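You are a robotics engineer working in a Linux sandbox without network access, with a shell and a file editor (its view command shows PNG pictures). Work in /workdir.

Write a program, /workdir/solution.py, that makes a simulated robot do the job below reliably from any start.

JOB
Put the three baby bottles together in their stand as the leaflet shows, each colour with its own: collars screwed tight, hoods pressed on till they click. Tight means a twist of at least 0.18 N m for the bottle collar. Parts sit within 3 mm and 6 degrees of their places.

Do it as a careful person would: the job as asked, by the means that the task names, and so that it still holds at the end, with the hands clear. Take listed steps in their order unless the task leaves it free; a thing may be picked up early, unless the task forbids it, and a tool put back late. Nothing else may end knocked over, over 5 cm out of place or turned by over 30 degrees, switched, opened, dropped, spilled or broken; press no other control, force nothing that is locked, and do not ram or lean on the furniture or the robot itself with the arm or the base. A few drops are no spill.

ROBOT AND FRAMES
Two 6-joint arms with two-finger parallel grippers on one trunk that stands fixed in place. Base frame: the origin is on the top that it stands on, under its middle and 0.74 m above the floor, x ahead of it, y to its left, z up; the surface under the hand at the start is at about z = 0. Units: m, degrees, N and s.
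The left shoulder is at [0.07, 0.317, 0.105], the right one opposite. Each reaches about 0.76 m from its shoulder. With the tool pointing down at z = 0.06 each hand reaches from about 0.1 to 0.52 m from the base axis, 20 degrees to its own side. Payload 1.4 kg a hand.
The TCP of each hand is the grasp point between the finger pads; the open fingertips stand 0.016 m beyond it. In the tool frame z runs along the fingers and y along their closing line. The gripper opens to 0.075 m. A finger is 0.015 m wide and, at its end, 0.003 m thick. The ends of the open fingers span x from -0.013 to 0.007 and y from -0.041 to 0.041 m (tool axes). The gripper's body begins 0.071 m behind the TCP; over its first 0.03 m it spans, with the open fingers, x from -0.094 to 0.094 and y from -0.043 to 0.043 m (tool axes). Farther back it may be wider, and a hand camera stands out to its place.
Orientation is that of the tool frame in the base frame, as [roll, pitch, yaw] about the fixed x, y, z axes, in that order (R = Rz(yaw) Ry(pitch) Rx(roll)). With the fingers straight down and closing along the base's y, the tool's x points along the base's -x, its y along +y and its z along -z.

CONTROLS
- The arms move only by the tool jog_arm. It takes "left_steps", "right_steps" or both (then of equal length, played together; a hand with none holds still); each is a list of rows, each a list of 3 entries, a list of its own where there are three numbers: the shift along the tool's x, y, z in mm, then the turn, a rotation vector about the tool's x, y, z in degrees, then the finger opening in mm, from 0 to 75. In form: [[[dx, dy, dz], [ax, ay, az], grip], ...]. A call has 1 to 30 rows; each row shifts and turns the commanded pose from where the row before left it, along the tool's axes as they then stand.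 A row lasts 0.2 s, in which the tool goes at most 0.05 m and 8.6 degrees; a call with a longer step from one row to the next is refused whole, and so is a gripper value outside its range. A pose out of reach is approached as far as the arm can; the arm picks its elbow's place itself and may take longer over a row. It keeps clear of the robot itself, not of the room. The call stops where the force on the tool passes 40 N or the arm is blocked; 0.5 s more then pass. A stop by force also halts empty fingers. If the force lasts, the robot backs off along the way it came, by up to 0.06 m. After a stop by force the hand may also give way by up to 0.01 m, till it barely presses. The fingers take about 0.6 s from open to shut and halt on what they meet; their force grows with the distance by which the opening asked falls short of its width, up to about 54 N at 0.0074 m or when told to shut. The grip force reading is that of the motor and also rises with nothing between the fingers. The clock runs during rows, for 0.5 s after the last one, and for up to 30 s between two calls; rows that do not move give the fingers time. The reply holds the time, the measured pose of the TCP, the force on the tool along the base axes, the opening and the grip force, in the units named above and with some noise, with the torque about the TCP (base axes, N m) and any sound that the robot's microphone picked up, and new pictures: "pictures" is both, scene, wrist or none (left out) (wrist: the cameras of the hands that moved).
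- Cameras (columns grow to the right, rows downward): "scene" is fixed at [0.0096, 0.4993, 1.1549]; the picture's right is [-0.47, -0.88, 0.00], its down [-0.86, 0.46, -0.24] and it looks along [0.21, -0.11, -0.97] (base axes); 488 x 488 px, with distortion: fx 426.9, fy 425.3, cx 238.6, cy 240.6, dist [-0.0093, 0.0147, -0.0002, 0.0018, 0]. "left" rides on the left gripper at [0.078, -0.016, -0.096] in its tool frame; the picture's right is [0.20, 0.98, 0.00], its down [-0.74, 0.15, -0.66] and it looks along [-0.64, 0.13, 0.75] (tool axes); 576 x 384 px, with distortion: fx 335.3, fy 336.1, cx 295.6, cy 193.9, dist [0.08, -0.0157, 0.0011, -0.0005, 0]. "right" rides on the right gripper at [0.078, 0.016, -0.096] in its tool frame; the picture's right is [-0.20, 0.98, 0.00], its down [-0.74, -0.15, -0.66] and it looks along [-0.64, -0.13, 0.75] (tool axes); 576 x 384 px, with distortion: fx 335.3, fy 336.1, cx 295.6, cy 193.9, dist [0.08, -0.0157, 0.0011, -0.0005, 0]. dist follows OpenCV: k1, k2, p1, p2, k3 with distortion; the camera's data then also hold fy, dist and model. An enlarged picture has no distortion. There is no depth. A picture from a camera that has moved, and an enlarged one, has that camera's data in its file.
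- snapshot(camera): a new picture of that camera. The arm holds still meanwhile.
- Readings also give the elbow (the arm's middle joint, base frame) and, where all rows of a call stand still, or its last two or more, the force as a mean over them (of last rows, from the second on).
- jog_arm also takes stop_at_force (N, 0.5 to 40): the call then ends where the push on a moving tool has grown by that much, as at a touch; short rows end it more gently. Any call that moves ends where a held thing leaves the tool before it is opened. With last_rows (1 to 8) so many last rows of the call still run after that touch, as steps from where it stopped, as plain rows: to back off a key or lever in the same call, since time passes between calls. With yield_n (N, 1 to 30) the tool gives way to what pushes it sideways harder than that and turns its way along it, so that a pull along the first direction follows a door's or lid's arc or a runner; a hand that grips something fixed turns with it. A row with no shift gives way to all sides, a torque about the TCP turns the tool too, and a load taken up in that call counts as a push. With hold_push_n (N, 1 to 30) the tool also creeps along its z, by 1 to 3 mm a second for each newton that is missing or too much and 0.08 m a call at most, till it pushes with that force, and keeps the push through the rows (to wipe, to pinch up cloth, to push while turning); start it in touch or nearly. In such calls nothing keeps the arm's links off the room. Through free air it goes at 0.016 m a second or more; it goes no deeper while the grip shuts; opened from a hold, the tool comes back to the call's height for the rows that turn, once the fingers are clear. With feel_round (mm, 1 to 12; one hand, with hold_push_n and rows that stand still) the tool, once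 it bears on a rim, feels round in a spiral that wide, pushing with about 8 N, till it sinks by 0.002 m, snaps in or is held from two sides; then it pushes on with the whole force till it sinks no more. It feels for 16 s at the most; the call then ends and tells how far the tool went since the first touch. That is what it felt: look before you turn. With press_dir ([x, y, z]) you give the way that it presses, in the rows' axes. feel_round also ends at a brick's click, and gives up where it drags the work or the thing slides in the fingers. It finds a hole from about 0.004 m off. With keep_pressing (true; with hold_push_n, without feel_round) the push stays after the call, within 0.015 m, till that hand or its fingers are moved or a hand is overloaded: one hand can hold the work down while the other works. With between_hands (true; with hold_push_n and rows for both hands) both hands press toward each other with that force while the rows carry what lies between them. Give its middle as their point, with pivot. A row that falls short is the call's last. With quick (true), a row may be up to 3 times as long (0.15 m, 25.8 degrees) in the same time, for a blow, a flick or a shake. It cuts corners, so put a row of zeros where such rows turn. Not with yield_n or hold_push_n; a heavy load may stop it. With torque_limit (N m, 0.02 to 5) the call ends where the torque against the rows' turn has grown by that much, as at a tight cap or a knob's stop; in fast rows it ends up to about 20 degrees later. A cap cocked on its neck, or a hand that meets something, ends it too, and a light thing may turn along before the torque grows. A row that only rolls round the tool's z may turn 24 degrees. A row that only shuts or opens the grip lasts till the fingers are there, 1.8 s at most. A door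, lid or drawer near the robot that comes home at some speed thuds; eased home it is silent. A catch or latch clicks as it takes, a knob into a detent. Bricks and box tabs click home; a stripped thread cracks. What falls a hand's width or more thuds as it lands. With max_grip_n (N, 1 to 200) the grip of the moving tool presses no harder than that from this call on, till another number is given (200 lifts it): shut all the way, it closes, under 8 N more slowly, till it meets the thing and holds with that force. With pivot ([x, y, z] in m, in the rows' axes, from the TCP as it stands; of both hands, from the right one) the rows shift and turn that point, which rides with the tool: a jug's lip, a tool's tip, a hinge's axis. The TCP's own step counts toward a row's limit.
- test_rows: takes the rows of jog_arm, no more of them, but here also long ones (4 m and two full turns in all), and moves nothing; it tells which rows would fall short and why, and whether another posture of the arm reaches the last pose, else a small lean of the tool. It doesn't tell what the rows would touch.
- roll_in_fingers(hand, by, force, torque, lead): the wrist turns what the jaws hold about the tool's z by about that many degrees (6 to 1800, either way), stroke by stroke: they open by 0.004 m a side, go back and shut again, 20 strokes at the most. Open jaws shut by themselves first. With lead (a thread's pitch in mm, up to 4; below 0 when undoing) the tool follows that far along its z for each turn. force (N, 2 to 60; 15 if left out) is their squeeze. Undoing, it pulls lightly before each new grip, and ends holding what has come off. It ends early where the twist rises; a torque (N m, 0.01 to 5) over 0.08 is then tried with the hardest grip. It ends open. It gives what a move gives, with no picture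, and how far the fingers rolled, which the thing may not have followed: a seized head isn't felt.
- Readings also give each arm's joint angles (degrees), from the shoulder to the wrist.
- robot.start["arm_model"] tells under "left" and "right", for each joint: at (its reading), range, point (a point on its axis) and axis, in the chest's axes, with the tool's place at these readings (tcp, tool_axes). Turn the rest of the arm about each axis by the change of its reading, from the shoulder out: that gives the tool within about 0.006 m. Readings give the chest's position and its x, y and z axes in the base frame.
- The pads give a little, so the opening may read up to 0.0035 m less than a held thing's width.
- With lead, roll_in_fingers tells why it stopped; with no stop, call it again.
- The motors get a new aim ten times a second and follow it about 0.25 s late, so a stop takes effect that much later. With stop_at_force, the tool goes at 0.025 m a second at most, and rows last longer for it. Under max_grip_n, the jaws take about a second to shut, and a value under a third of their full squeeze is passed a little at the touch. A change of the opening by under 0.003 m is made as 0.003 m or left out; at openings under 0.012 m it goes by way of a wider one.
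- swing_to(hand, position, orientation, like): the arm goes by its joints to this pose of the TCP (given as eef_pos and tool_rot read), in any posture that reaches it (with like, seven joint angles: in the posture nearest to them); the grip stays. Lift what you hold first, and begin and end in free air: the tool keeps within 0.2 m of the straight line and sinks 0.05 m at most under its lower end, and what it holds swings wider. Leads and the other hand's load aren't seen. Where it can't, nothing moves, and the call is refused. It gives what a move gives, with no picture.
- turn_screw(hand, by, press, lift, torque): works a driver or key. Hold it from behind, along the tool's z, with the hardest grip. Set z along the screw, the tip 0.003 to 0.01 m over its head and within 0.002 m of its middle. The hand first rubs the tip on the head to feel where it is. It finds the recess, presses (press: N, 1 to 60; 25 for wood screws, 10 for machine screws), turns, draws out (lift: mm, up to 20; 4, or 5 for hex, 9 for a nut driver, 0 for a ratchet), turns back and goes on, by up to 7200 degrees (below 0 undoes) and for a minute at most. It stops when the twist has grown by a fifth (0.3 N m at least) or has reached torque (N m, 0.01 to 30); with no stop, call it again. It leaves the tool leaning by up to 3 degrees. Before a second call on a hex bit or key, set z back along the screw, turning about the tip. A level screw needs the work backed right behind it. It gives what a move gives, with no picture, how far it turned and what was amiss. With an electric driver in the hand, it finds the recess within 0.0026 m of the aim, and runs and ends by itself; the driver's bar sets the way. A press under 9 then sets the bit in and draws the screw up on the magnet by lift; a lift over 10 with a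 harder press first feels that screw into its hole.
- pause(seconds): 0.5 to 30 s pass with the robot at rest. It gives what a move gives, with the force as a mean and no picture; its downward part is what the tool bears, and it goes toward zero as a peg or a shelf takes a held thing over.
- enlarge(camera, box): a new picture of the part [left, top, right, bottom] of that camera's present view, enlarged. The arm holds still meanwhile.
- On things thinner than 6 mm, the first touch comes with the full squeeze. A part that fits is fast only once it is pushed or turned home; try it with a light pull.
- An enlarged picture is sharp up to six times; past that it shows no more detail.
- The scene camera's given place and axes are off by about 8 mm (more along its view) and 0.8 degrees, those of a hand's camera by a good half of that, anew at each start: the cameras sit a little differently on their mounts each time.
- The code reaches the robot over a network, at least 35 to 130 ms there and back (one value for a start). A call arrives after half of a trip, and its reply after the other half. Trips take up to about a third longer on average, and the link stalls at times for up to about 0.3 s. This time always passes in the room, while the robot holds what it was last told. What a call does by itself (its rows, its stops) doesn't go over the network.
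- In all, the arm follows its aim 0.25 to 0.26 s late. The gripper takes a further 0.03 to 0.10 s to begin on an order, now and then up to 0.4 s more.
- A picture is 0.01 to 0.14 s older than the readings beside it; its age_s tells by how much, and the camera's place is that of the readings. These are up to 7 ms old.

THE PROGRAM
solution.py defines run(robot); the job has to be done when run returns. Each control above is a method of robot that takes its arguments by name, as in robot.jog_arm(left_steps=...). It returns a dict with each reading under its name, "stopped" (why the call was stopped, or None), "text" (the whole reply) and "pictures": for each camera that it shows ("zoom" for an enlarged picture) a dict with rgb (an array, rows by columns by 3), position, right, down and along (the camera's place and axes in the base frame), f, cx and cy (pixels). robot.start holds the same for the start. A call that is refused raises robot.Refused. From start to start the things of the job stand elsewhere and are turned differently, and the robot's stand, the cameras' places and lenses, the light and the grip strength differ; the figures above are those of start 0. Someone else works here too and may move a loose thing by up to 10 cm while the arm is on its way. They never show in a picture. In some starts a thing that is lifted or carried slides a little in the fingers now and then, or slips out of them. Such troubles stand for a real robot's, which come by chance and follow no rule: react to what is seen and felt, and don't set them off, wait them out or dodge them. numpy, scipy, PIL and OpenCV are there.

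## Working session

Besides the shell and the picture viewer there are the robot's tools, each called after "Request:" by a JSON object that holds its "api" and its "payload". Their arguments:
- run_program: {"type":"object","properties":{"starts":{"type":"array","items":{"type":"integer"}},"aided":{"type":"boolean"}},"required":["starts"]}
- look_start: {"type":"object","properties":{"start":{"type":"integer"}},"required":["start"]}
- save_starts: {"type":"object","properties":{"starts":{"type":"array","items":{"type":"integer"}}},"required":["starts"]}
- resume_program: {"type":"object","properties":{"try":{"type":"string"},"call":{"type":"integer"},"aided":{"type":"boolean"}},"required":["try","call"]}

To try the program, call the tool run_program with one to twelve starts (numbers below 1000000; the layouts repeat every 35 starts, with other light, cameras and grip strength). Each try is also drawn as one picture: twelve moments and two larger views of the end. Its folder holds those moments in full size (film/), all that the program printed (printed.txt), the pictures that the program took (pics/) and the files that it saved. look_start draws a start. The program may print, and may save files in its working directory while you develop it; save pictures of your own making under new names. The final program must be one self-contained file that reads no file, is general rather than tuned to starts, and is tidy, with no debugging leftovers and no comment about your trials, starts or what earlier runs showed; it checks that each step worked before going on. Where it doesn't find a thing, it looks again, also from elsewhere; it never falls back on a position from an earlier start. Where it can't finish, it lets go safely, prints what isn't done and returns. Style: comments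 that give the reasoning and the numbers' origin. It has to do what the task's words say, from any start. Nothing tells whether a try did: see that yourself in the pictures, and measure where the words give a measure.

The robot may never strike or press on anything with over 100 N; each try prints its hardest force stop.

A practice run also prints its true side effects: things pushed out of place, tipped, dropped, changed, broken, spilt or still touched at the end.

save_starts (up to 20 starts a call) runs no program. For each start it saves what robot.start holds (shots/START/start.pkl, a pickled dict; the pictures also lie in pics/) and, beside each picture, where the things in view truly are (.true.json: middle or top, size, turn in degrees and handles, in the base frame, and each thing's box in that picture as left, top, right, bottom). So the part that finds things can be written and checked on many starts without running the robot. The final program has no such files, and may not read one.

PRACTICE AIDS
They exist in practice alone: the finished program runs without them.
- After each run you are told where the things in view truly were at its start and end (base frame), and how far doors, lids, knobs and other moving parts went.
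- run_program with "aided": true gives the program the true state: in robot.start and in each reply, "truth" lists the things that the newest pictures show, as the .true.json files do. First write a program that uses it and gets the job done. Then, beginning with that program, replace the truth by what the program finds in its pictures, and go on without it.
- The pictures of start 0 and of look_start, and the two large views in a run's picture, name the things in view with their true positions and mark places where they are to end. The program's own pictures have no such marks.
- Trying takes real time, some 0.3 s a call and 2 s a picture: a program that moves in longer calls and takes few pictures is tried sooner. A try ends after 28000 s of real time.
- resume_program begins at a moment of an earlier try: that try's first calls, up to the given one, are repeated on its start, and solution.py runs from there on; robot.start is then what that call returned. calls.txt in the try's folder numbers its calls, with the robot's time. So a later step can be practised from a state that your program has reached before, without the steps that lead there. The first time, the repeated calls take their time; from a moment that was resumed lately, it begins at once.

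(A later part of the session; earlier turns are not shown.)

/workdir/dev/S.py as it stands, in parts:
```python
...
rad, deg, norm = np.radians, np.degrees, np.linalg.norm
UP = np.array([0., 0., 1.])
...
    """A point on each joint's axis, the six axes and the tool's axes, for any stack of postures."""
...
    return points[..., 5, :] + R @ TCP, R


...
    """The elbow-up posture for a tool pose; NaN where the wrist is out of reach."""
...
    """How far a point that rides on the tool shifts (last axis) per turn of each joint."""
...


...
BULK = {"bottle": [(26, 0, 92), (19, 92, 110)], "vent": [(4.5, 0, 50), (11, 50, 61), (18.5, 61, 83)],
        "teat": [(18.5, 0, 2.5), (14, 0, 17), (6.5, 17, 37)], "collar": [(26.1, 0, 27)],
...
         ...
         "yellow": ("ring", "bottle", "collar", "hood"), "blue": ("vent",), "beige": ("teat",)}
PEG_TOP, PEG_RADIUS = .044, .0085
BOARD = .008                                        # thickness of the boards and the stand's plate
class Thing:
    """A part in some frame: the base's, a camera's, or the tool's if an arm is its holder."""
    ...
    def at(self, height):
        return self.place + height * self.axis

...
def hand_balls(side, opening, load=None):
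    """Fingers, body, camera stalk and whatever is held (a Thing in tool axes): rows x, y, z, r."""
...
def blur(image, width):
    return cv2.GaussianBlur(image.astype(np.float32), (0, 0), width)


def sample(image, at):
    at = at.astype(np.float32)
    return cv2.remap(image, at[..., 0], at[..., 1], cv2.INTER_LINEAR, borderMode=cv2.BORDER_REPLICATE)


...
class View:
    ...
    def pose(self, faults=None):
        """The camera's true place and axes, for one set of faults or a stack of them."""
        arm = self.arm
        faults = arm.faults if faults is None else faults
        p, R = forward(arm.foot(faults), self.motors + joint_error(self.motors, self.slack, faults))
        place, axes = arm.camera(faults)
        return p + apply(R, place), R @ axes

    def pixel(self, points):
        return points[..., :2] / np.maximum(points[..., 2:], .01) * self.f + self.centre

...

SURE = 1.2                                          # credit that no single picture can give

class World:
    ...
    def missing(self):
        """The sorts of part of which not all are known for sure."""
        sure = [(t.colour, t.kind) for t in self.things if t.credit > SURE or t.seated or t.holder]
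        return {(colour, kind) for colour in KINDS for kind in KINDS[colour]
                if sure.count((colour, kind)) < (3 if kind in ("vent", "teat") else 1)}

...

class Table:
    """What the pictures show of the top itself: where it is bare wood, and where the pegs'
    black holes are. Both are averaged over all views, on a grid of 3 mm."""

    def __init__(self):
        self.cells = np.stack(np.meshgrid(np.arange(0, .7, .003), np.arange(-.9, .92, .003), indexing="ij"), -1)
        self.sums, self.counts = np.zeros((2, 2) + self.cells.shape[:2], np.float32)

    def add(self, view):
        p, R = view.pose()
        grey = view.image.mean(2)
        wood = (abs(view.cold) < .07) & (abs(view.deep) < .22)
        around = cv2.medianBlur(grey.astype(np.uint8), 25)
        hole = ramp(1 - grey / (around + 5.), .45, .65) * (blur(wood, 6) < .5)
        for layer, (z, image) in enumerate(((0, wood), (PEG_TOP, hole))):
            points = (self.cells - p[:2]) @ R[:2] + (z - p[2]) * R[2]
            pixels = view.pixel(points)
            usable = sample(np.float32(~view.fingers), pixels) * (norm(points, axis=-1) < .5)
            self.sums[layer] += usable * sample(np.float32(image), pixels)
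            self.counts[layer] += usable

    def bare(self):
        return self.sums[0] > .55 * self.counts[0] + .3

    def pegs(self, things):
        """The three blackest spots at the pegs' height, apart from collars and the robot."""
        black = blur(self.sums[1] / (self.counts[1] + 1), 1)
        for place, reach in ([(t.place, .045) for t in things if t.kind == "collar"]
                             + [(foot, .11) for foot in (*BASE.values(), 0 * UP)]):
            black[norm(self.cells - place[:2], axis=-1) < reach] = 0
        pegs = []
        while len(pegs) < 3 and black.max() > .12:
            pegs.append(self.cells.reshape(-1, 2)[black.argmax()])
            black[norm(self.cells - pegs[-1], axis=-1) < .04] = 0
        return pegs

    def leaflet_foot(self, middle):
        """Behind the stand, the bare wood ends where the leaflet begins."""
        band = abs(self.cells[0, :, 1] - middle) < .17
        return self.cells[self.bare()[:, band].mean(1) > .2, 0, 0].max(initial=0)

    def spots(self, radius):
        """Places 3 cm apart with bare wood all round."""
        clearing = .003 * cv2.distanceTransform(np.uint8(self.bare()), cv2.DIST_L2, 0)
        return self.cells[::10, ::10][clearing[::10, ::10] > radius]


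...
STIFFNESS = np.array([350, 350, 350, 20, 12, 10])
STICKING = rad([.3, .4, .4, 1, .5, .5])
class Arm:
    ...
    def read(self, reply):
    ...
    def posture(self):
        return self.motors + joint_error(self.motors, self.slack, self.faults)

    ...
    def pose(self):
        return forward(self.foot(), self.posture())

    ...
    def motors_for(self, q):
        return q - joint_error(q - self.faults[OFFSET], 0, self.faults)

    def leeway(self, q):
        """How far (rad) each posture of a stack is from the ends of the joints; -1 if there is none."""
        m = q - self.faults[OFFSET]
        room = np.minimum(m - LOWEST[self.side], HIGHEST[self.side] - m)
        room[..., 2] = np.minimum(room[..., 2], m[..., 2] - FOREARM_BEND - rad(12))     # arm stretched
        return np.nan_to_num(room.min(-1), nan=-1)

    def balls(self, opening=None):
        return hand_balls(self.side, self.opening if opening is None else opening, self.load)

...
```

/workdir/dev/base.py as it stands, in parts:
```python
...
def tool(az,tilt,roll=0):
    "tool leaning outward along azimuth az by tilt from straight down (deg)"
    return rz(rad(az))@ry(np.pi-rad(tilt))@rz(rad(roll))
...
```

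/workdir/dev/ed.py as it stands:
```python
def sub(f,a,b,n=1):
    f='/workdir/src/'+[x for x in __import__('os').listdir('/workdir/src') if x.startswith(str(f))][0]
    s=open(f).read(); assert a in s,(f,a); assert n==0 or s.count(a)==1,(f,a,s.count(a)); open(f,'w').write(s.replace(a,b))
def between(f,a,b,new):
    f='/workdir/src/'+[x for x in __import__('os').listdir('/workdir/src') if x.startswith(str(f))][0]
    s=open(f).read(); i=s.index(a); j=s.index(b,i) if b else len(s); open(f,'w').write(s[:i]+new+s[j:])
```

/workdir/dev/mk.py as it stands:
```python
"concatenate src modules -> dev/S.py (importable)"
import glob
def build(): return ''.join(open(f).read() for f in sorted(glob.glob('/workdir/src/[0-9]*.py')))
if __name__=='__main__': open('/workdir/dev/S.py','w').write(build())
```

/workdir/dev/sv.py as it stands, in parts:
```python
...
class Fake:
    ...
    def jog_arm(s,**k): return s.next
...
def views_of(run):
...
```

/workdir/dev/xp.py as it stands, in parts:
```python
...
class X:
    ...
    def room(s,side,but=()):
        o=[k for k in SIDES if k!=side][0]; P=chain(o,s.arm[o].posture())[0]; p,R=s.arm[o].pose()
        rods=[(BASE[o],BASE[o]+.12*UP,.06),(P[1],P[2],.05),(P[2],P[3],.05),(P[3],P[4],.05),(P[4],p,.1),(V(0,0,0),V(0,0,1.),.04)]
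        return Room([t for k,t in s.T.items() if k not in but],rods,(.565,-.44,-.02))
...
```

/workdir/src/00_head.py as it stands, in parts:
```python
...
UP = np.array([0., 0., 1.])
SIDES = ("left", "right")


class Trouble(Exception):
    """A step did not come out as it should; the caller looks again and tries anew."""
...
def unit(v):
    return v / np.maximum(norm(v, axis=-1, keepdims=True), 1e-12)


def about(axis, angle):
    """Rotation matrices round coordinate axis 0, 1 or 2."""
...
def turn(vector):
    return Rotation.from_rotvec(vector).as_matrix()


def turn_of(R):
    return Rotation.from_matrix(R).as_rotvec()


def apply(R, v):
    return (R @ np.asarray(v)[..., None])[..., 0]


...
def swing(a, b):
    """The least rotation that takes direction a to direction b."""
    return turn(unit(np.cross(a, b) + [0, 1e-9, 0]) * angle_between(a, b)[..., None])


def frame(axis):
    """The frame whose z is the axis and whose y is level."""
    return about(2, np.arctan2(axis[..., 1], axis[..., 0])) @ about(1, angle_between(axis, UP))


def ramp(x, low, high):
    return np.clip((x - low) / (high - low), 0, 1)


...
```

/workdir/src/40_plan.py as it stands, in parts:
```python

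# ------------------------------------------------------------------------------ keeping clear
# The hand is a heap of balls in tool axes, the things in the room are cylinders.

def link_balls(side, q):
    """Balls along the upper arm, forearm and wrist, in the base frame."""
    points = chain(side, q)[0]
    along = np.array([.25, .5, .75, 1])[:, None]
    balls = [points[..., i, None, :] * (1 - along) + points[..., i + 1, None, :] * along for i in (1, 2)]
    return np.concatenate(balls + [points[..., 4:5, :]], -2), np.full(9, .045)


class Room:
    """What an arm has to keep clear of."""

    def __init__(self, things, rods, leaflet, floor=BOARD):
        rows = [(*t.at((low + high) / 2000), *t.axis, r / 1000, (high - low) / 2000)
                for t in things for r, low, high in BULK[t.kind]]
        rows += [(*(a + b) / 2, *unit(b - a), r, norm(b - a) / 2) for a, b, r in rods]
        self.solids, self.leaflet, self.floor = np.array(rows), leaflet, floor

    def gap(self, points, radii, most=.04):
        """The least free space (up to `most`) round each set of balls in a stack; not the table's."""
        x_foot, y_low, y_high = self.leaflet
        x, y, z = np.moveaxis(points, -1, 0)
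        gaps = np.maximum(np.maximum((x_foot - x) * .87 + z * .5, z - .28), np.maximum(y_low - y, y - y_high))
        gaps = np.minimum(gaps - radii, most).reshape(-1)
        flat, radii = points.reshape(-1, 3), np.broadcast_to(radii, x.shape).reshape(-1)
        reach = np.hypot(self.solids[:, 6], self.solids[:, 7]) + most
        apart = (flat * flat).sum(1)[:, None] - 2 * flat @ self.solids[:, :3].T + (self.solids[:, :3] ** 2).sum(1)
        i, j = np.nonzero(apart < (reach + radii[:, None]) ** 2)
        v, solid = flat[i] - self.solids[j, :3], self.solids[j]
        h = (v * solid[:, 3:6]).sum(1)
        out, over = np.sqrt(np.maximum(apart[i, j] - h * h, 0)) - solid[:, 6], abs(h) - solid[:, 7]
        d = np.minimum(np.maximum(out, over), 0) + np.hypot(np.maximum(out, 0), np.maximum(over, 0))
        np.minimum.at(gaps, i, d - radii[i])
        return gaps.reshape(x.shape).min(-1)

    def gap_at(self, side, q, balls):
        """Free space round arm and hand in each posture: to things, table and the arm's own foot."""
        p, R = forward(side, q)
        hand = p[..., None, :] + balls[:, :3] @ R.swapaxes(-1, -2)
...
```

```bash
cd /workdir; python3 - <<'E'
import sys; sys.path.insert(0,'dev')
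from ed import *
between(30,'class Table',None,'''class Table:
    """What the pictures show of the top itself, averaged over all views on a grid of 3 mm: where it
    is bare wood, how deep its tint is, and where it is black at the height of the pegs' holes."""

    def __init__(self):
        self.cells = np.stack(np.meshgrid(np.arange(0, .7, CELL), np.arange(-.9, .92, CELL), indexing="ij"), -1)
        self.sums, self.counts = np.zeros((2, 3) + self.cells.shape[:2], np.float32)

    def add(self, view):
        p, R = view.pose()
        grey = view.image.mean(2)
        wood = (abs(view.cold) < .07) & (abs(view.deep) < .2)
        around = cv2.medianBlur(grey.astype(np.uint8), 25)
        hole = ramp(1 - grey / (around + 5.), .45, .65) * (blur(wood, 6) < .5)
        for layer, (z, image) in enumerate(((0, wood), (0, np.clip(view.deep, -.25, .1)), (PEG_TOP, hole))):
            points = (self.cells - p[:2]) @ R[:2] + (z - p[2]) * R[2]
            pixels = view.pixel(points)
            usable = sample(np.float32(~view.fingers), pixels) * (norm(points, axis=-1) < .5)
            self.sums[layer] += usable * sample(np.float32(image), pixels)
            self.counts[layer] += usable

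    def mean(self, layer):
        return self.sums[layer] / (self.counts[layer] + .5)

    def spots(self, radius):
        """Places 3 cm apart with bare wood all round."""
        clearing = CELL * cv2.distanceTransform(np.uint8(self.mean(0) > .5), cv2.DIST_L2, 0)
        return self.cells[::10, ::10][clearing[::10, ::10] > radius]

    def leaflet_foot(self, middle):
        """Behind the stand, the leaflet begins with a step from the wood's tint to the paper's."""
        band, x = abs(self.cells[0, :, 1] - middle) < .18, self.cells[:, 0, 0]
        deep = blur(self.mean(1), 1)[:, band]
        step = np.clip(np.roll(deep, 3, 0) - np.roll(deep, -3, 0), 0, .15).mean(1)
        return x[np.argmax(step * (x > .42) * (x < .62))]

    def pegs(self, things, leaflet):
        """The row of three black spots that is not made of collars, print or the robot's screws."""
        black = np.minimum(blur(self.mean(2), 1), .3)
        x, y = np.moveaxis(self.cells, -1, 0)
        black[(x < .12) | (x > leaflet[0] - .03) & (y > leaflet[1]) & (y < leaflet[2]) | (y < leaflet[1])] = 0
        for thing in things:
            if thing.kind == "collar":
                black[norm(self.cells - thing.place[:2], axis=-1) < .045] = 0
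        rows = []
        for step in PEG_PITCH * about(2, rad(np.arange(0, 180, 1.5)))[:, :2, 0]:
            shift = np.round(step / CELL).astype(int)
            total = black + np.roll(black, shift, (0, 1)) + np.roll(black, -shift, (0, 1))
            rows.append((total.max(), self.cells.reshape(-1, 2)[total.argmax()] + np.outer([-1, 0, 1], step)))
        return max(rows, key=lambda row: row[0])[1]
''')
sub(30,'SURE = 1.2 ','CELL = .003\nSURE = 1.2 ')
sub(15,'PEG_TOP, PEG_RADIUS = .044, .0085','PEG_TOP, PEG_RADIUS, PEG_PITCH = .044, .0085, .105  # the three drying pegs on one of the boards')
open('src/40_plan.py','w').write('''

# ------------------------------------------------------------------------------ keeping clear
# The hand is a heap of balls in tool axes, the things in the room are cylinders.

LINK = .045                                         # half the thickness of the arm's links


def link_balls(foot, q):
    """Points along the upper arm, forearm and wrist."""
    points = chain(foot, q)[0]
    along = np.array([.25, .5, .75, 1])[:, None]
    balls = [points[..., i, None, :] * (1 - along) + points[..., i + 1, None, :] * along for i in (1, 2)]
    return np.concatenate(balls + [points[..., 4:5, :]], -2)


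class Room:
    """What an arm has to keep clear of: things, rods (end, end, radius), the leaflet (x of its foot,
    least and most y), the wall on the right (its y) and everything below the floor."""

    def __init__(self, things, rods, leaflet, wall, floor):
        rows = [(*t.at((low + high) / 2000), *t.axis, r / 1000, (high - low) / 2000)
                for t in things for r, low, high in BULK[t.kind]]
        rows += [(*(a + b) / 2, *unit(b - a), r, norm(b - a) / 2) for a, b, r in rods]
        self.solids, self.leaflet, self.wall, self.floor = np.array(rows), leaflet, wall, floor

    def gap(self, points, radii, most=.035):
        """The least free space (up to `most`) round each set of balls in a stack; not the floor's."""
        x_foot, y_low, y_high = self.leaflet
        x, y, z = np.moveaxis(points, -1, 0)
        # The leaflet leans back by 30 degrees and is 0.27 m high; the back wall is 0.17 m behind its foot.
        gaps = np.maximum(np.maximum((x_foot - x) * .87 + z * .5, z - .28), np.maximum(y_low - y, y - y_high))
        gaps = np.minimum(gaps, np.minimum(x_foot + .15 - x, y - self.wall))
        gaps = np.minimum(gaps - radii, most).reshape(-1)
        flat, radii = points.reshape(-1, 3), np.broadcast_to(radii, x.shape).reshape(-1)
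        reach = np.hypot(self.solids[:, 6], self.solids[:, 7]) + most
        near = ((self.solids[:, :3] > flat.min(0) - LINK - reach[:, None])
                & (self.solids[:, :3] < flat.max(0) + LINK + reach[:, None])).all(1)
        solids, reach = self.solids[near], reach[near]
        apart = (flat * flat).sum(1)[:, None] - 2 * flat @ solids[:, :3].T + (solids[:, :3] ** 2).sum(1)
        i, j = np.nonzero(apart < (reach + radii[:, None]) ** 2)
        v, solid = flat[i] - solids[j, :3], solids[j]
        h = (v * solid[:, 3:6]).sum(1)
        out, over = np.sqrt(np.maximum(apart[i, j] - h * h, 0)) - solid[:, 6], abs(h) - solid[:, 7]
        d = np.minimum(np.maximum(out, over), 0) + np.hypot(np.maximum(out, 0), np.maximum(over, 0))
        np.minimum.at(gaps, i, d - radii[i])
        return gaps.reshape(x.shape).min(-1)

    def gap_at(self, foot, q, balls):
        """Free space round arm and hand in each of these postures, also to the floor and the arm itself."""
        if len(q) > 200:
            return np.r_[self.gap_at(foot, q[:200], balls), self.gap_at(foot, q[200:], balls)]
        p, R = forward(foot, q)
        hand, links = p[:, None] + balls[:, :3] @ R.swapaxes(1, 2), link_balls(foot, q)
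        own = np.hypot(norm(hand[..., :2] - foot[:2], axis=-1), np.maximum(hand[..., 2] - .11, 0)) - .06
        for k in range(3):
            own = np.minimum(own, norm(hand - links[:, k, None], axis=-1) - .04)
        # The fingertips have to come down to the table, and to touch it does no harm.
        low = hand[..., 2] + .02 * (norm(balls[:, :3], axis=1) < .06)
        gaps = np.minimum(np.minimum(own, low - self.floor) - balls[:, 3], links[:, 2:, 2:].min(1) - LINK - self.floor)
        return np.minimum(gaps.min(1), self.gap(np.concatenate([hand, links], 1), np.r_[balls[:, 3], [LINK] * 9]))


def steps_between(q0, q1, shift, angle):
    """Postures on the joints' straight way, no farther apart than a shift and a turn of the tool."""
    fine = np.linspace(0, 1, 25)
    p, R = forward(0, q0 + fine[:, None] * (q1 - q0))
    cost = np.maximum(norm(np.diff(p, axis=0), axis=1) / shift,
                      norm(turn_of(R[:-1].swapaxes(1, 2) @ R[1:]), axis=1) / angle)
    cost = np.r_[0, np.cumsum(np.maximum(cost, abs(q1 - q0).max() / 24 / (1.5 * angle)) + 1e-9)]
    t = np.interp(np.linspace(0, cost[-1], int(cost[-1]) + 2), cost, fine)
    return q0 + t[1:, None] * (q1 - q0)


def route(arm, q1, room, margin=.025):
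    """Corners of a way with `margin` of free space; near its ends, with what the ends have."""
    q0, foot, balls = arm.posture(), arm.foot(), arm.balls()
    ends = room.gap_at(foot, np.array([q0, q1]), balls)
    tips = forward(foot, np.array([q0, q1]))[0]

    def clear(a, b):
        q = steps_between(a, b, .015, .1)
        away = norm(forward(foot, q)[0][:, None] - tips, axis=-1)
        needed = np.minimum((ends - .002 + .2 * away).min(1), margin)
        return all((room.gap_at(foot, q[i::3], balls) >= needed[i::3]).all() for i in range(min(3, len(q))))

    if clear(q0, q1):
        return [q1]
    # Corners are drawn round the straight way, with the arm raised more often than not.
    corners = q0 + CHANCE.uniform(-.1, 1.1, (600, 1)) * (q1 - q0)
    corners += CHANCE.uniform(.1, 1, (600, 1)) * CHANCE.normal([0, -.3, -.2, -.1, 0, 0], [.3, .4, .4, .4, .25, .25], (600, 6))
    corners = corners[arm.leeway(corners) > .05]
    corners = corners[room.gap_at(foot, corners, balls) > margin]
    corners = corners[np.argsort(norm(corners - q0, axis=1) + norm(corners - q1, axis=1))][:150]
    firsts, seconds = [], []
    for q in corners:
        out, back = clear(q0, q), clear(q, q1)
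        if out and back:
            return [q, q1]
        for a, b in [(q, b) for b in seconds[:3] if out] + [(a, q) for a in firsts[:3] if back]:
            if clear(a, b):
                return [a, b, q1]
        firsts += [q] * int(out)
        seconds += [q] * int(back)
    raise Trouble(f"no free way for the {arm.side} arm")
''')
sub('00','SIDES = ("left", "right")\n','SIDES = ("left", "right")\nCHANCE = np.random.default_rng(0)\n')
between(45,'    def balls(',None,'''    def balls(self):
        return hand_balls(self.side, max(self.opening, self.grip), self.load)

    def play(self, aims, rest=2, **options):
        """Send the motors through these postures; True if nothing stopped them."""
        aims = np.array([self.aim, *aims])
        aims = np.concatenate([aims] + rest * [aims[-1:]])
        p, R = forward(0, aims)
        back = R[:-1].swapaxes(1, 2)
        rows = [[shift.tolist(), angle.tolist(), 1000 * self.grip] for shift, angle in
                zip(1000 * apply(back, np.diff(p, axis=0)), deg(turn_of(back @ R[1:])))]
        before = self.motors
        for first in range(0, len(rows), 30):
            self.read(self.robot.jog_arm(**{f"{self.side}_steps": rows[first:first + 30]}, **options))
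            if self.reply["stopped"]:
                break
        stopped = bool(self.reply["stopped"])
        # A joint rests on the flank that its last sizeable move pushed it to.
        way = np.array([before] if stopped else [before, *aims[1:]])
        for j in range(6):
            far = np.nonzero(abs(way[:, j] - self.motors[j]) > rad(1))[0]
            moved = self.motors[j] - way[far[-1] if len(far) else 0, j]
            self.slack[j] = np.clip(self.slack[j] - moved / rad(.2), -1, 1)
        self.aim = self.motors.copy() if stopped else aims[-1]
        return not stopped

    def follow(self, corners):
        """Go through true postures in free air, each joint straight from one to the next."""
        aims = [self.aim]
        for q in corners:
            aims += list(steps_between(aims[-1], self.motors_for(q), .046, rad(8)))
        # Half steps at both ends keep the start and the stop soft.
        if len(aims) > 3:
            aims = [aims[0], .6 * aims[0] + .4 * aims[1], *aims[1:-1], .3 * aims[-2] + .7 * aims[-1], aims[-1]]
        if not self.play(aims[1:]):
            raise Trouble(f"the {self.side} arm was {self.reply['stopped']}")
        # Rows are steps from an aim that no reading tells. More lag than friction explains is a wrong idea of it.
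        self.aim = self.motors + np.clip(self.aim - self.motors, -2 * STICKING, 2 * STICKING)

    def slide(self, p, R, step=.015, **options):
        """Move straight to a pose, `step` in each row; True if nothing stopped it."""
        p0, R0 = self.pose()
        w = turn_of(R @ R0.T)
        t = np.linspace(0, 1, int(max(norm(p - p0) / step, norm(w) / min(6 * step, .12))) + 2)[1:, None]
        q = inverse(self.foot(), p0 + t * (p - p0), turn(t * w) @ R0)
        if self.leeway(q).min() < -.02:
            raise Trouble(f"the {self.side} arm does not reach")
        # The motors' lag behind their aim is carried along, or the tool would swerve by as much.
        lag = self.aim - self.motors_for(self.posture())
        return self.play(self.motors_for(q) + lag + t * (np.clip(lag, -STICKING, STICKING) - lag), **options)

    def trim(self, p, R, within=.0007, tries=3):
        """Friction leaves the tool short of its aim: aim beyond by what is missing."""
        goal = inverse(self.foot(), p, R)
        for _ in range(tries):
            now, R_now = self.pose()
            if norm(now - p) < within and norm(turn_of(R_now.T @ R)) < 20 * within or np.isnan(goal).any():
                break
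            lag = self.aim - self.motors + np.clip(.9 * (goal - self.posture()), -.025, .025)
            self.play([self.motors + np.clip(lag, -3 * STICKING - .01, 3 * STICKING + .01)], rest=1)

    def yielding(self, q, point, force):
        """How far the joints give in these postures while a point on the tool pushes down. Aiming
        beyond by just that makes the push upright; a deeper aim alone would push along the hand."""
        p, R = forward(self.foot(), q)
        return -force * jacobian(self.foot(), q, p + R @ point)[..., 2] / STIFFNESS

    def set_grip(self, opening, force=200):
        self.grip = opening
        self.play([], max_grip_n=force)
''')
E
cat > src/47_hold.py <<'E'


# ------------------------------------------------------------------------------ ways to hold a part
# A grip is the part's pose in tool axes. The jaws close across its axis, which passes between the
# pads at `height` and is leant against the tool by some angle: at 0 the tool comes straight from
# above, at positive leans its camera hangs low beside the part and sees it from the side.

Handling = namedtuple("Handling", "width height force leans best seat clear entry drop")
# width, height: of the gripped place (m). force: of the grip (N), gentle on rubber and thin plastic.
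# leans, best: the leans (degrees) at which the part is put in its seat, and the one preferred.
# seat: its foot's height over the ring's or bottle's. Over that seat: the height at which it clears
# what stands there, at which it enters its close fit, and at which it is let go (below 0: pushed).
HANDLING = {"bottle": Handling(.052, .068, 20, (10, 60), 25, .001, .036, .022, -.002),
            "vent": Handling(.0368, .075, 15, (-70, 70), 35, .0405, .078, .014, .005),
            "teat": Handling(.0124, .031, 8, (10, 50), 25, .1195, .018, .004, 0),
            "collar": Handling(.052, .0135, 30, (10, 45), 25, .1045, .059, .0175, -.002),
            "hood": Handling(.0516, .028, 20, (10, 50), 25, .118, .046, .007, -.003)}
PADS = np.array([-.002, 0, .007])                   # the middle of the fingers' flat ends
SPARE = .017                                        # the jaws open this much wider than the part
LIFT = .05                                          # parts are neared and lifted over this height
AZIMUTHS = rad(np.arange(0, 360, 10))
FEASIBLE = .15                                      # see `ease`: 1.5 degrees of joint, 2 mm of space


def grip_on(part, lean, height=None, pads=PADS):
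    axis = about(1, rad(lean)) @ -UP
    return Thing(part.kind, part.colour, pads - (height or HANDLING[part.kind].height) * axis, axis)


def lean_of(grip):
    return deg(np.arctan2(-grip.axis[0], -grip.axis[2]))


def tool_for(grip, place, axis, R):
    """The tool's pose, turned as little from R as may be, that has the gripped part at this pose."""
    R = swing(R @ grip.axis, axis) @ R
    return place - R @ grip.place, R


def upward(R):
    """The nearest way to straight up that leaves a part midway between open jaws."""
    return unit(UP - R[..., 1] * R[..., 2:, 1])


def ease(arm, room, grip, places, axes, rise, opening=None):
    """How easily the hand has this grip on a part at these poses, and `rise` above them, for each
    turn round the part's axis: 1 with 10 degrees of each joint and 15 mm of space to spare, 0 with
    none. Returns that and the tool's axes."""
    R = frame(axes)[:, None] @ about(2, AZIMUTHS) @ swing(grip.axis, UP)
    p = places[:, None] - R @ grip.place
    postures = [inverse(arm.foot(), p + lift * upward(R), R) for lift in (0, rise)]
    score = np.minimum(*map(arm.leeway, postures)) / rad(10)
    score = np.minimum(score, (.5 - abs(R[..., 2, 1])) / .1)        # jaws within 30 degrees of level
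    opening = HANDLING[grip.kind].width + SPARE if opening is None else opening
    for q, load in zip(postures, (None, grip)):
        possible = score > FEASIBLE
        if possible.any():
            gaps = room.gap_at(arm.foot(), q[possible], hand_balls(arm.side, opening, load if rise > .02 else None))
            score[possible] = np.minimum(score[possible], gaps / .015)
    # Among easy ones, the roomier is taken, with level jaws and a straight wrist.
    liking = .05 * np.minimum(score, 2) - .3 * abs(R[..., 2, 1]) - .1 * abs(np.nan_to_num(postures[0][..., 4]))
    return np.minimum(score, 1) * (1 + liking), R


def lookouts(arm):
    """Postures, drawn at random, in which the camera looks down past raised fingers."""
    q = CHANCE.uniform(rad([-110, -35, 50, 25, -55, -110]), rad([110, 55, 135, 82, 55, 110]), (60000, 6))
    p, R = forward(arm.foot(), q)
    eye, looking = p + R @ arm.mount[0], R @ arm.mount[1][:, 2]
    return q[(looking[:, 2] < -.45) & (p[:, 2] > .16) & (eye[:, 2] > .19) & (eye[:, 2] < .38)][:2500]
E
python3 dev/mk.py; cd dev; python3 - <<'E'
from sv import *
arms,V,T=views_of('/workdir/runs/017_start1018'); a=arms['left']; q=lookouts(a); print(len(q)); p,R=forward(a.foot(),q); e=p+R@a.mount[0]; l=R@a.mount[1][:,2]
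print(np.percentile(e[:,2],[5,50,95]),np.percentile(norm(e[:,:2]-a.foot()[:2],axis=1),[5,50,95]),np.percentile(deg(np.arccos(-l[:,2])),[5,25,50,75,95]),np.percentile(p[:,2],[5,50,95]))
for x in [(75,-25,105,80,0,0)]: print(forward(a.foot(),rad(x))[0])
E
```

```text
2500
[0.24 0.3  0.37] [0.15 0.3  0.48] [13.98 34.34 47.58 57.05 62.  ] [0.17 0.21 0.29]
[0.11 0.47 0.21]
```

```bash
cd /workdir; wc -l src/*.py dev/*.py; cat src/00_head.py src/10_kin.py src/15_parts.py
```

```text
    72 src/00_head.py
    67 src/10_kin.py
    77 src/15_parts.py
    56 src/17_hand.py
    26 src/18_faults.py
   367 src/20_sight.py
   246 src/30_world.py
   105 src/40_plan.py
   144 src/45_arm.py
    70 src/47_hold.py
   157 src/50_job.py
   427 src/60_job.py
  1814 dev/S.py
    90 dev/base.py
    18 dev/cache.py
     6 dev/ed.py
    45 dev/err.py
    58 dev/fing.py
     1 dev/hello.py
    31 dev/kin0.py
    10 dev/mk.py
    14 dev/mont.py
    73 dev/prof.py
    14 dev/stiff.py
    42 dev/sv.py
    22 dev/t.py
    18 dev/t2.py
    13 dev/truths.py
   172 dev/vis0.py
    61 dev/wrap.py
    89 dev/xp.py
  4405 total
from collections import Counter, namedtuple
from copy import copy

import cv2
import numpy as np
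from scipy.linalg import block_diag
from scipy.ndimage import map_coordinates
from scipy.optimize import least_squares
from scipy.spatial import ConvexHull
from scipy.spatial.transform import Rotation

rad, deg, norm = np.radians, np.degrees, np.linalg.norm
UP = np.array([0., 0., 1.])
SIDES = ("left", "right")
CHANCE = np.random.default_rng(0)


class Trouble(Exception):
    """A step did not come out as it should; the caller looks again and tries anew."""


# ------------------------------------------------------------------------------ geometry

def unit(v):
    return v / np.maximum(norm(v, axis=-1, keepdims=True), 1e-12)


def about(axis, angle):
    """Rotation matrices round coordinate axis 0, 1 or 2."""
    angle = np.asarray(angle, float)
    i, j = (axis + 1) % 3, (axis + 2) % 3
    R = np.zeros(angle.shape + (3, 3))
    R[..., axis, axis] = 1
    R[..., i, i] = R[..., j, j] = np.cos(angle)
    R[..., j, i] = np.sin(angle)
    R[..., i, j] = -R[..., j, i]
    return R


def turn(vector):
    return Rotation.from_rotvec(vector).as_matrix()


def turn_of(R):
    return Rotation.from_matrix(R).as_rotvec()


def apply(R, v):
    return (R @ np.asarray(v)[..., None])[..., 0]


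def angle_between(a, b):
    return np.arccos(np.clip(np.sum(a * b, -1), -1, 1))


def swing(a, b):
    """The least rotation that takes direction a to direction b."""
    return turn(unit(np.cross(a, b) + [0, 1e-9, 0]) * angle_between(a, b)[..., None])


def frame(axis):
    """The frame whose z is the axis and whose y is level."""
    return about(2, np.arctan2(axis[..., 1], axis[..., 0])) @ about(1, angle_between(axis, UP))


def ramp(x, low, high):
    return np.clip((x - low) / (high - low), 0, 1)


def camera_pose(picture):
    axes = np.array([picture["right"], picture["down"], picture["along"]]).T
    return np.array(picture["position"]), turn(turn_of(axes))


# ------------------------------------------------------------------------------ kinematics
# Lengths and ranges are those of robot.start["arm_model"], with the angles counted so that
# both arms are alike: R = Rz(q0) Ry(q1 + q2 + q3) Rx(q4) Rz(q5).

BASE = {"left": np.array([.06, .3, 0]), "right": np.array([.06, -.3, 0])}
SHOULDER_OUT, SHOULDER_UP = .02, .105
UPPER_ARM, FOREARM, FOREARM_BEND, WRIST = .264, .25226, rad(13.76), .074
TCP = np.array([.044, 0, .1663])                    # from the wrist point, in tool axes
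LOWEST = {"left": rad([-173, -88, 2, -88, -88, -118]), "right": rad([-148, -88, 2, -88, -88, -118])}
HIGHEST = {"left": rad([148, 118, 175, 88, 88, 118]), "right": rad([173, 118, 175, 88, 88, 118])}


def chain(foot, q):
    """A point on each joint's axis, the six axes and the tool's axes, for any stack of postures."""
    q = np.asarray(q)
    heading = about(2, q[..., 0])
    pitch = q[..., 1] + q[..., 2] + q[..., 3]
    points = [foot + 0 * q[..., :3], foot + heading @ [SHOULDER_OUT, 0, SHOULDER_UP]]
    for length, lean in ((UPPER_ARM, q[..., 1]), (FOREARM, q[..., 1] + q[..., 2] - FOREARM_BEND),
                         (WRIST, pitch)):
        points.append(points[-1] + length * (heading @ about(1, lean))[..., 2])
    wrist = heading @ about(1, pitch)
    R = wrist @ about(0, q[..., 4]) @ about(2, q[..., 5])
    axes = [heading[..., 2]] + 3 * [heading[..., 1]] + [wrist[..., 0], R[..., 2]]
    return np.stack(points + points[-1:], -2), np.stack(axes, -2), R


def forward(foot, q):
    points, _, R = chain(foot, q)
    return points[..., 5, :] + R @ TCP, R


def inverse(foot, p, R):
    """The elbow-up posture for a tool pose; NaN where the wrist is out of reach."""
    w = p - R @ TCP - foot
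    heading = np.arctan2(w[..., 1], w[..., 0])
    M = about(2, -heading) @ R
    pitch = np.arctan2(M[..., 0, 2], M[..., 2, 2]) % (2 * np.pi)
    r = np.hypot(w[..., 0], w[..., 1]) - SHOULDER_OUT - WRIST * np.sin(pitch)
    z = w[..., 2] - SHOULDER_UP - WRIST * np.cos(pitch)
    c = (r * r + z * z - UPPER_ARM ** 2 - FOREARM ** 2) / (2 * UPPER_ARM * FOREARM)
    bend = np.where(abs(c) < 1, np.arccos(np.clip(c, -1, 1)), np.nan)
    lean = np.arctan2(r, z) - np.arctan2(FOREARM * np.sin(bend), UPPER_ARM + FOREARM * c)
    elbow = bend + FOREARM_BEND
    return np.stack([heading, lean, elbow, pitch - lean - elbow,
                     -np.arcsin(np.clip(M[..., 1, 2], -1, 1)),
                     np.arctan2(M[..., 1, 0], M[..., 1, 1])], -1)


def jacobian(foot, q, point):
    """How far a point that rides on the tool shifts (last axis) per turn of each joint."""
    points, axes, _ = chain(foot, q)
    return np.cross(axes, point[..., None, :] - points)


def weight_torque(q):
    """Torque of the arm's weight on each joint. The masses (kg) are rough ones for an arm of
    this size: they only give the sag its shape, its amount is fitted."""
    points, axes, R = chain(0, q)
    middles = (points[..., 1:5, :] + points[..., 2:, :]) / 2
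    middles = np.concatenate([middles, (points[..., 5, :] + R @ [.005, 0, .07])[..., None, :]], -2)
    weights = -9.81 * np.array([1.47, .98, .47, .4, .7])
    carried = np.triu(np.ones((6, 6)))[:, 1:] * weights
    lever = carried @ middles - carried.sum(1)[:, None] * points
    return np.sum(axes * np.cross(lever, UP), -1)


# ------------------------------------------------------------------------------ the parts
# Every part is a solid of revolution. OUTLINE: (radius, height) in mm up its opaque skin,
# measured on enlarged pictures. BULK: cylinders (radius, from, to) in mm that enclose it.
# A part's place is the middle of its foot, its axis points to its top.

OUTLINE = {
    "bottle": [(26, 54.7), (26, 82.6)],              # the rest of it is clear plastic
    "vent": [(0, 0), (3, 0), (4, 1), (4, 47.3), (15, 66.8), (15, 71), (18.4, 71), (18.4, 79.3),
             (8.6, 79.3), (8.6, 83), (0, 83)],
    "teat": [(0, 0), (18.5, 0), (18.5, 2.5), (13.8, 2.5), (13.8, 10.2), (12.9, 13), (6.4, 20.6),
             (5.2, 24), (6.2, 31.5), (5.6, 33.8), (3, 36.6), (0, 37)],
    "collar": [(20, 0), (25.4, 0), (26.1, 1.2), (26.1, 18.8), (25.5, 19.4), (22.3, 19.4), (22.5, 25.7),
               (21.6, 26.7), (14.5, 26.7), (14.5, 24.7), (20, 24.7), (20, 0)],
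    "hood": [(0, 45), (23, 45), (23, 0), (25.8, 0), (25.8, 40.7), (19.8, 46.6), (0, 46.6)],
    "ring": [(26.5, 0), (31, 0), (31, 23), (27.7, 23), (26.5, 21.4), (26.5, 0)]}
PRINTED = {"bottle": [(25.75, 15.4), (25.75, 27.8), (25.75, 40.2)]}       # the measuring lines
BULK = {"bottle": [(26, 0, 92), (19, 92, 110)], "vent": [(4.5, 0, 50), (11, 50, 61), (18.5, 61, 83)],
        "teat": [(18.5, 0, 2.5), (14, 0, 17), (6.5, 17, 37)], "collar": [(26.1, 0, 27)],
        "hood": [(26, 0, 47)], "ring": [(31, -8, 23)]}
MIDDLE = {"bottle": .0687, "vent": .062, "teat": .01, "collar": .013, "hood": .023, "ring": .012}    # of what shows
COLOURS = ("green", "pink", "yellow")
KINDS = {"pink": ("ring", "bottle", "collar", "hood"), "green": ("ring", "bottle", "collar", "hood"),
         "yellow": ("ring", "bottle", "collar", "hood"), "blue": ("vent",), "beige": ("teat",)}
PEG_TOP, PEG_RADIUS, PEG_PITCH = .044, .0085, .105  # the three drying pegs on one of the boards
BOARD = .008                                        # thickness of the boards and the stand's plate


class Thing:
    """A part in some frame: the base's, a camera's, or the tool's if an arm is its holder."""

    def __init__(self, kind, colour, place, axis):
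        self.kind, self.colour, self.place, self.axis = kind, colour, place, axis
        self.holder, self.seated = None, False
        self.credit = 0                             # grows with each sighting, drops with each miss
        self.best = 0                               # its best score in any picture
        self.sense = 0                              # evidence that a lying bottle is this way round
        self.rested = False                         # whether the filter knows that it touches the table

    def __str__(self):
        return f"{self.colour} {self.kind}"

    def at(self, height):
        return self.place + height * self.axis

    def middle(self):
        return self.at(MIDDLE[self.kind])

    def state(self):
        return np.r_[self.place, self.axis]

    def nudge(self, change):
        self.place, self.axis = self.place + change[:3], unit(self.axis + change[3:])

    def carried(self, p, R):
        """The same part, seen from outside a frame that stands at p, R."""
        return Thing(self.kind, self.colour, p + R @ self.place, R @ self.axis)

    def within(self, p, R):
        return self.carried(-R.T @ p, R.T)

    def reversed(self):
        return Thing(self.kind, self.colour, self.at(2 * MIDDLE[self.kind]), -self.axis)

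    def lowest(self):
        """Radius and height of the rim that comes nearest the table, and that rim's lowest z."""
        r, h = np.array([(r, h) for r, *ends in BULK[self.kind] for h in ends]).T / 1000
        z = self.place[2] + h * self.axis[2] - r * np.hypot(*self.axis[:2])
        return r[z.argmin()], h[z.argmin()], z.min()

    def spread(self, shift, tilt):
        """Covariance of the state for these likely shifts (m) and tilts (rad) about the middle."""
        lever = np.vstack([-MIDDLE[self.kind] * np.eye(3), np.eye(3)])
        covariance = lever @ (tilt ** 2 * (np.eye(3) - np.outer(self.axis, self.axis)) + 1e-8 * np.eye(3)) @ lever.T
        covariance[:3, :3] += np.diag(np.square(shift) * np.ones(3))
        return covariance
```

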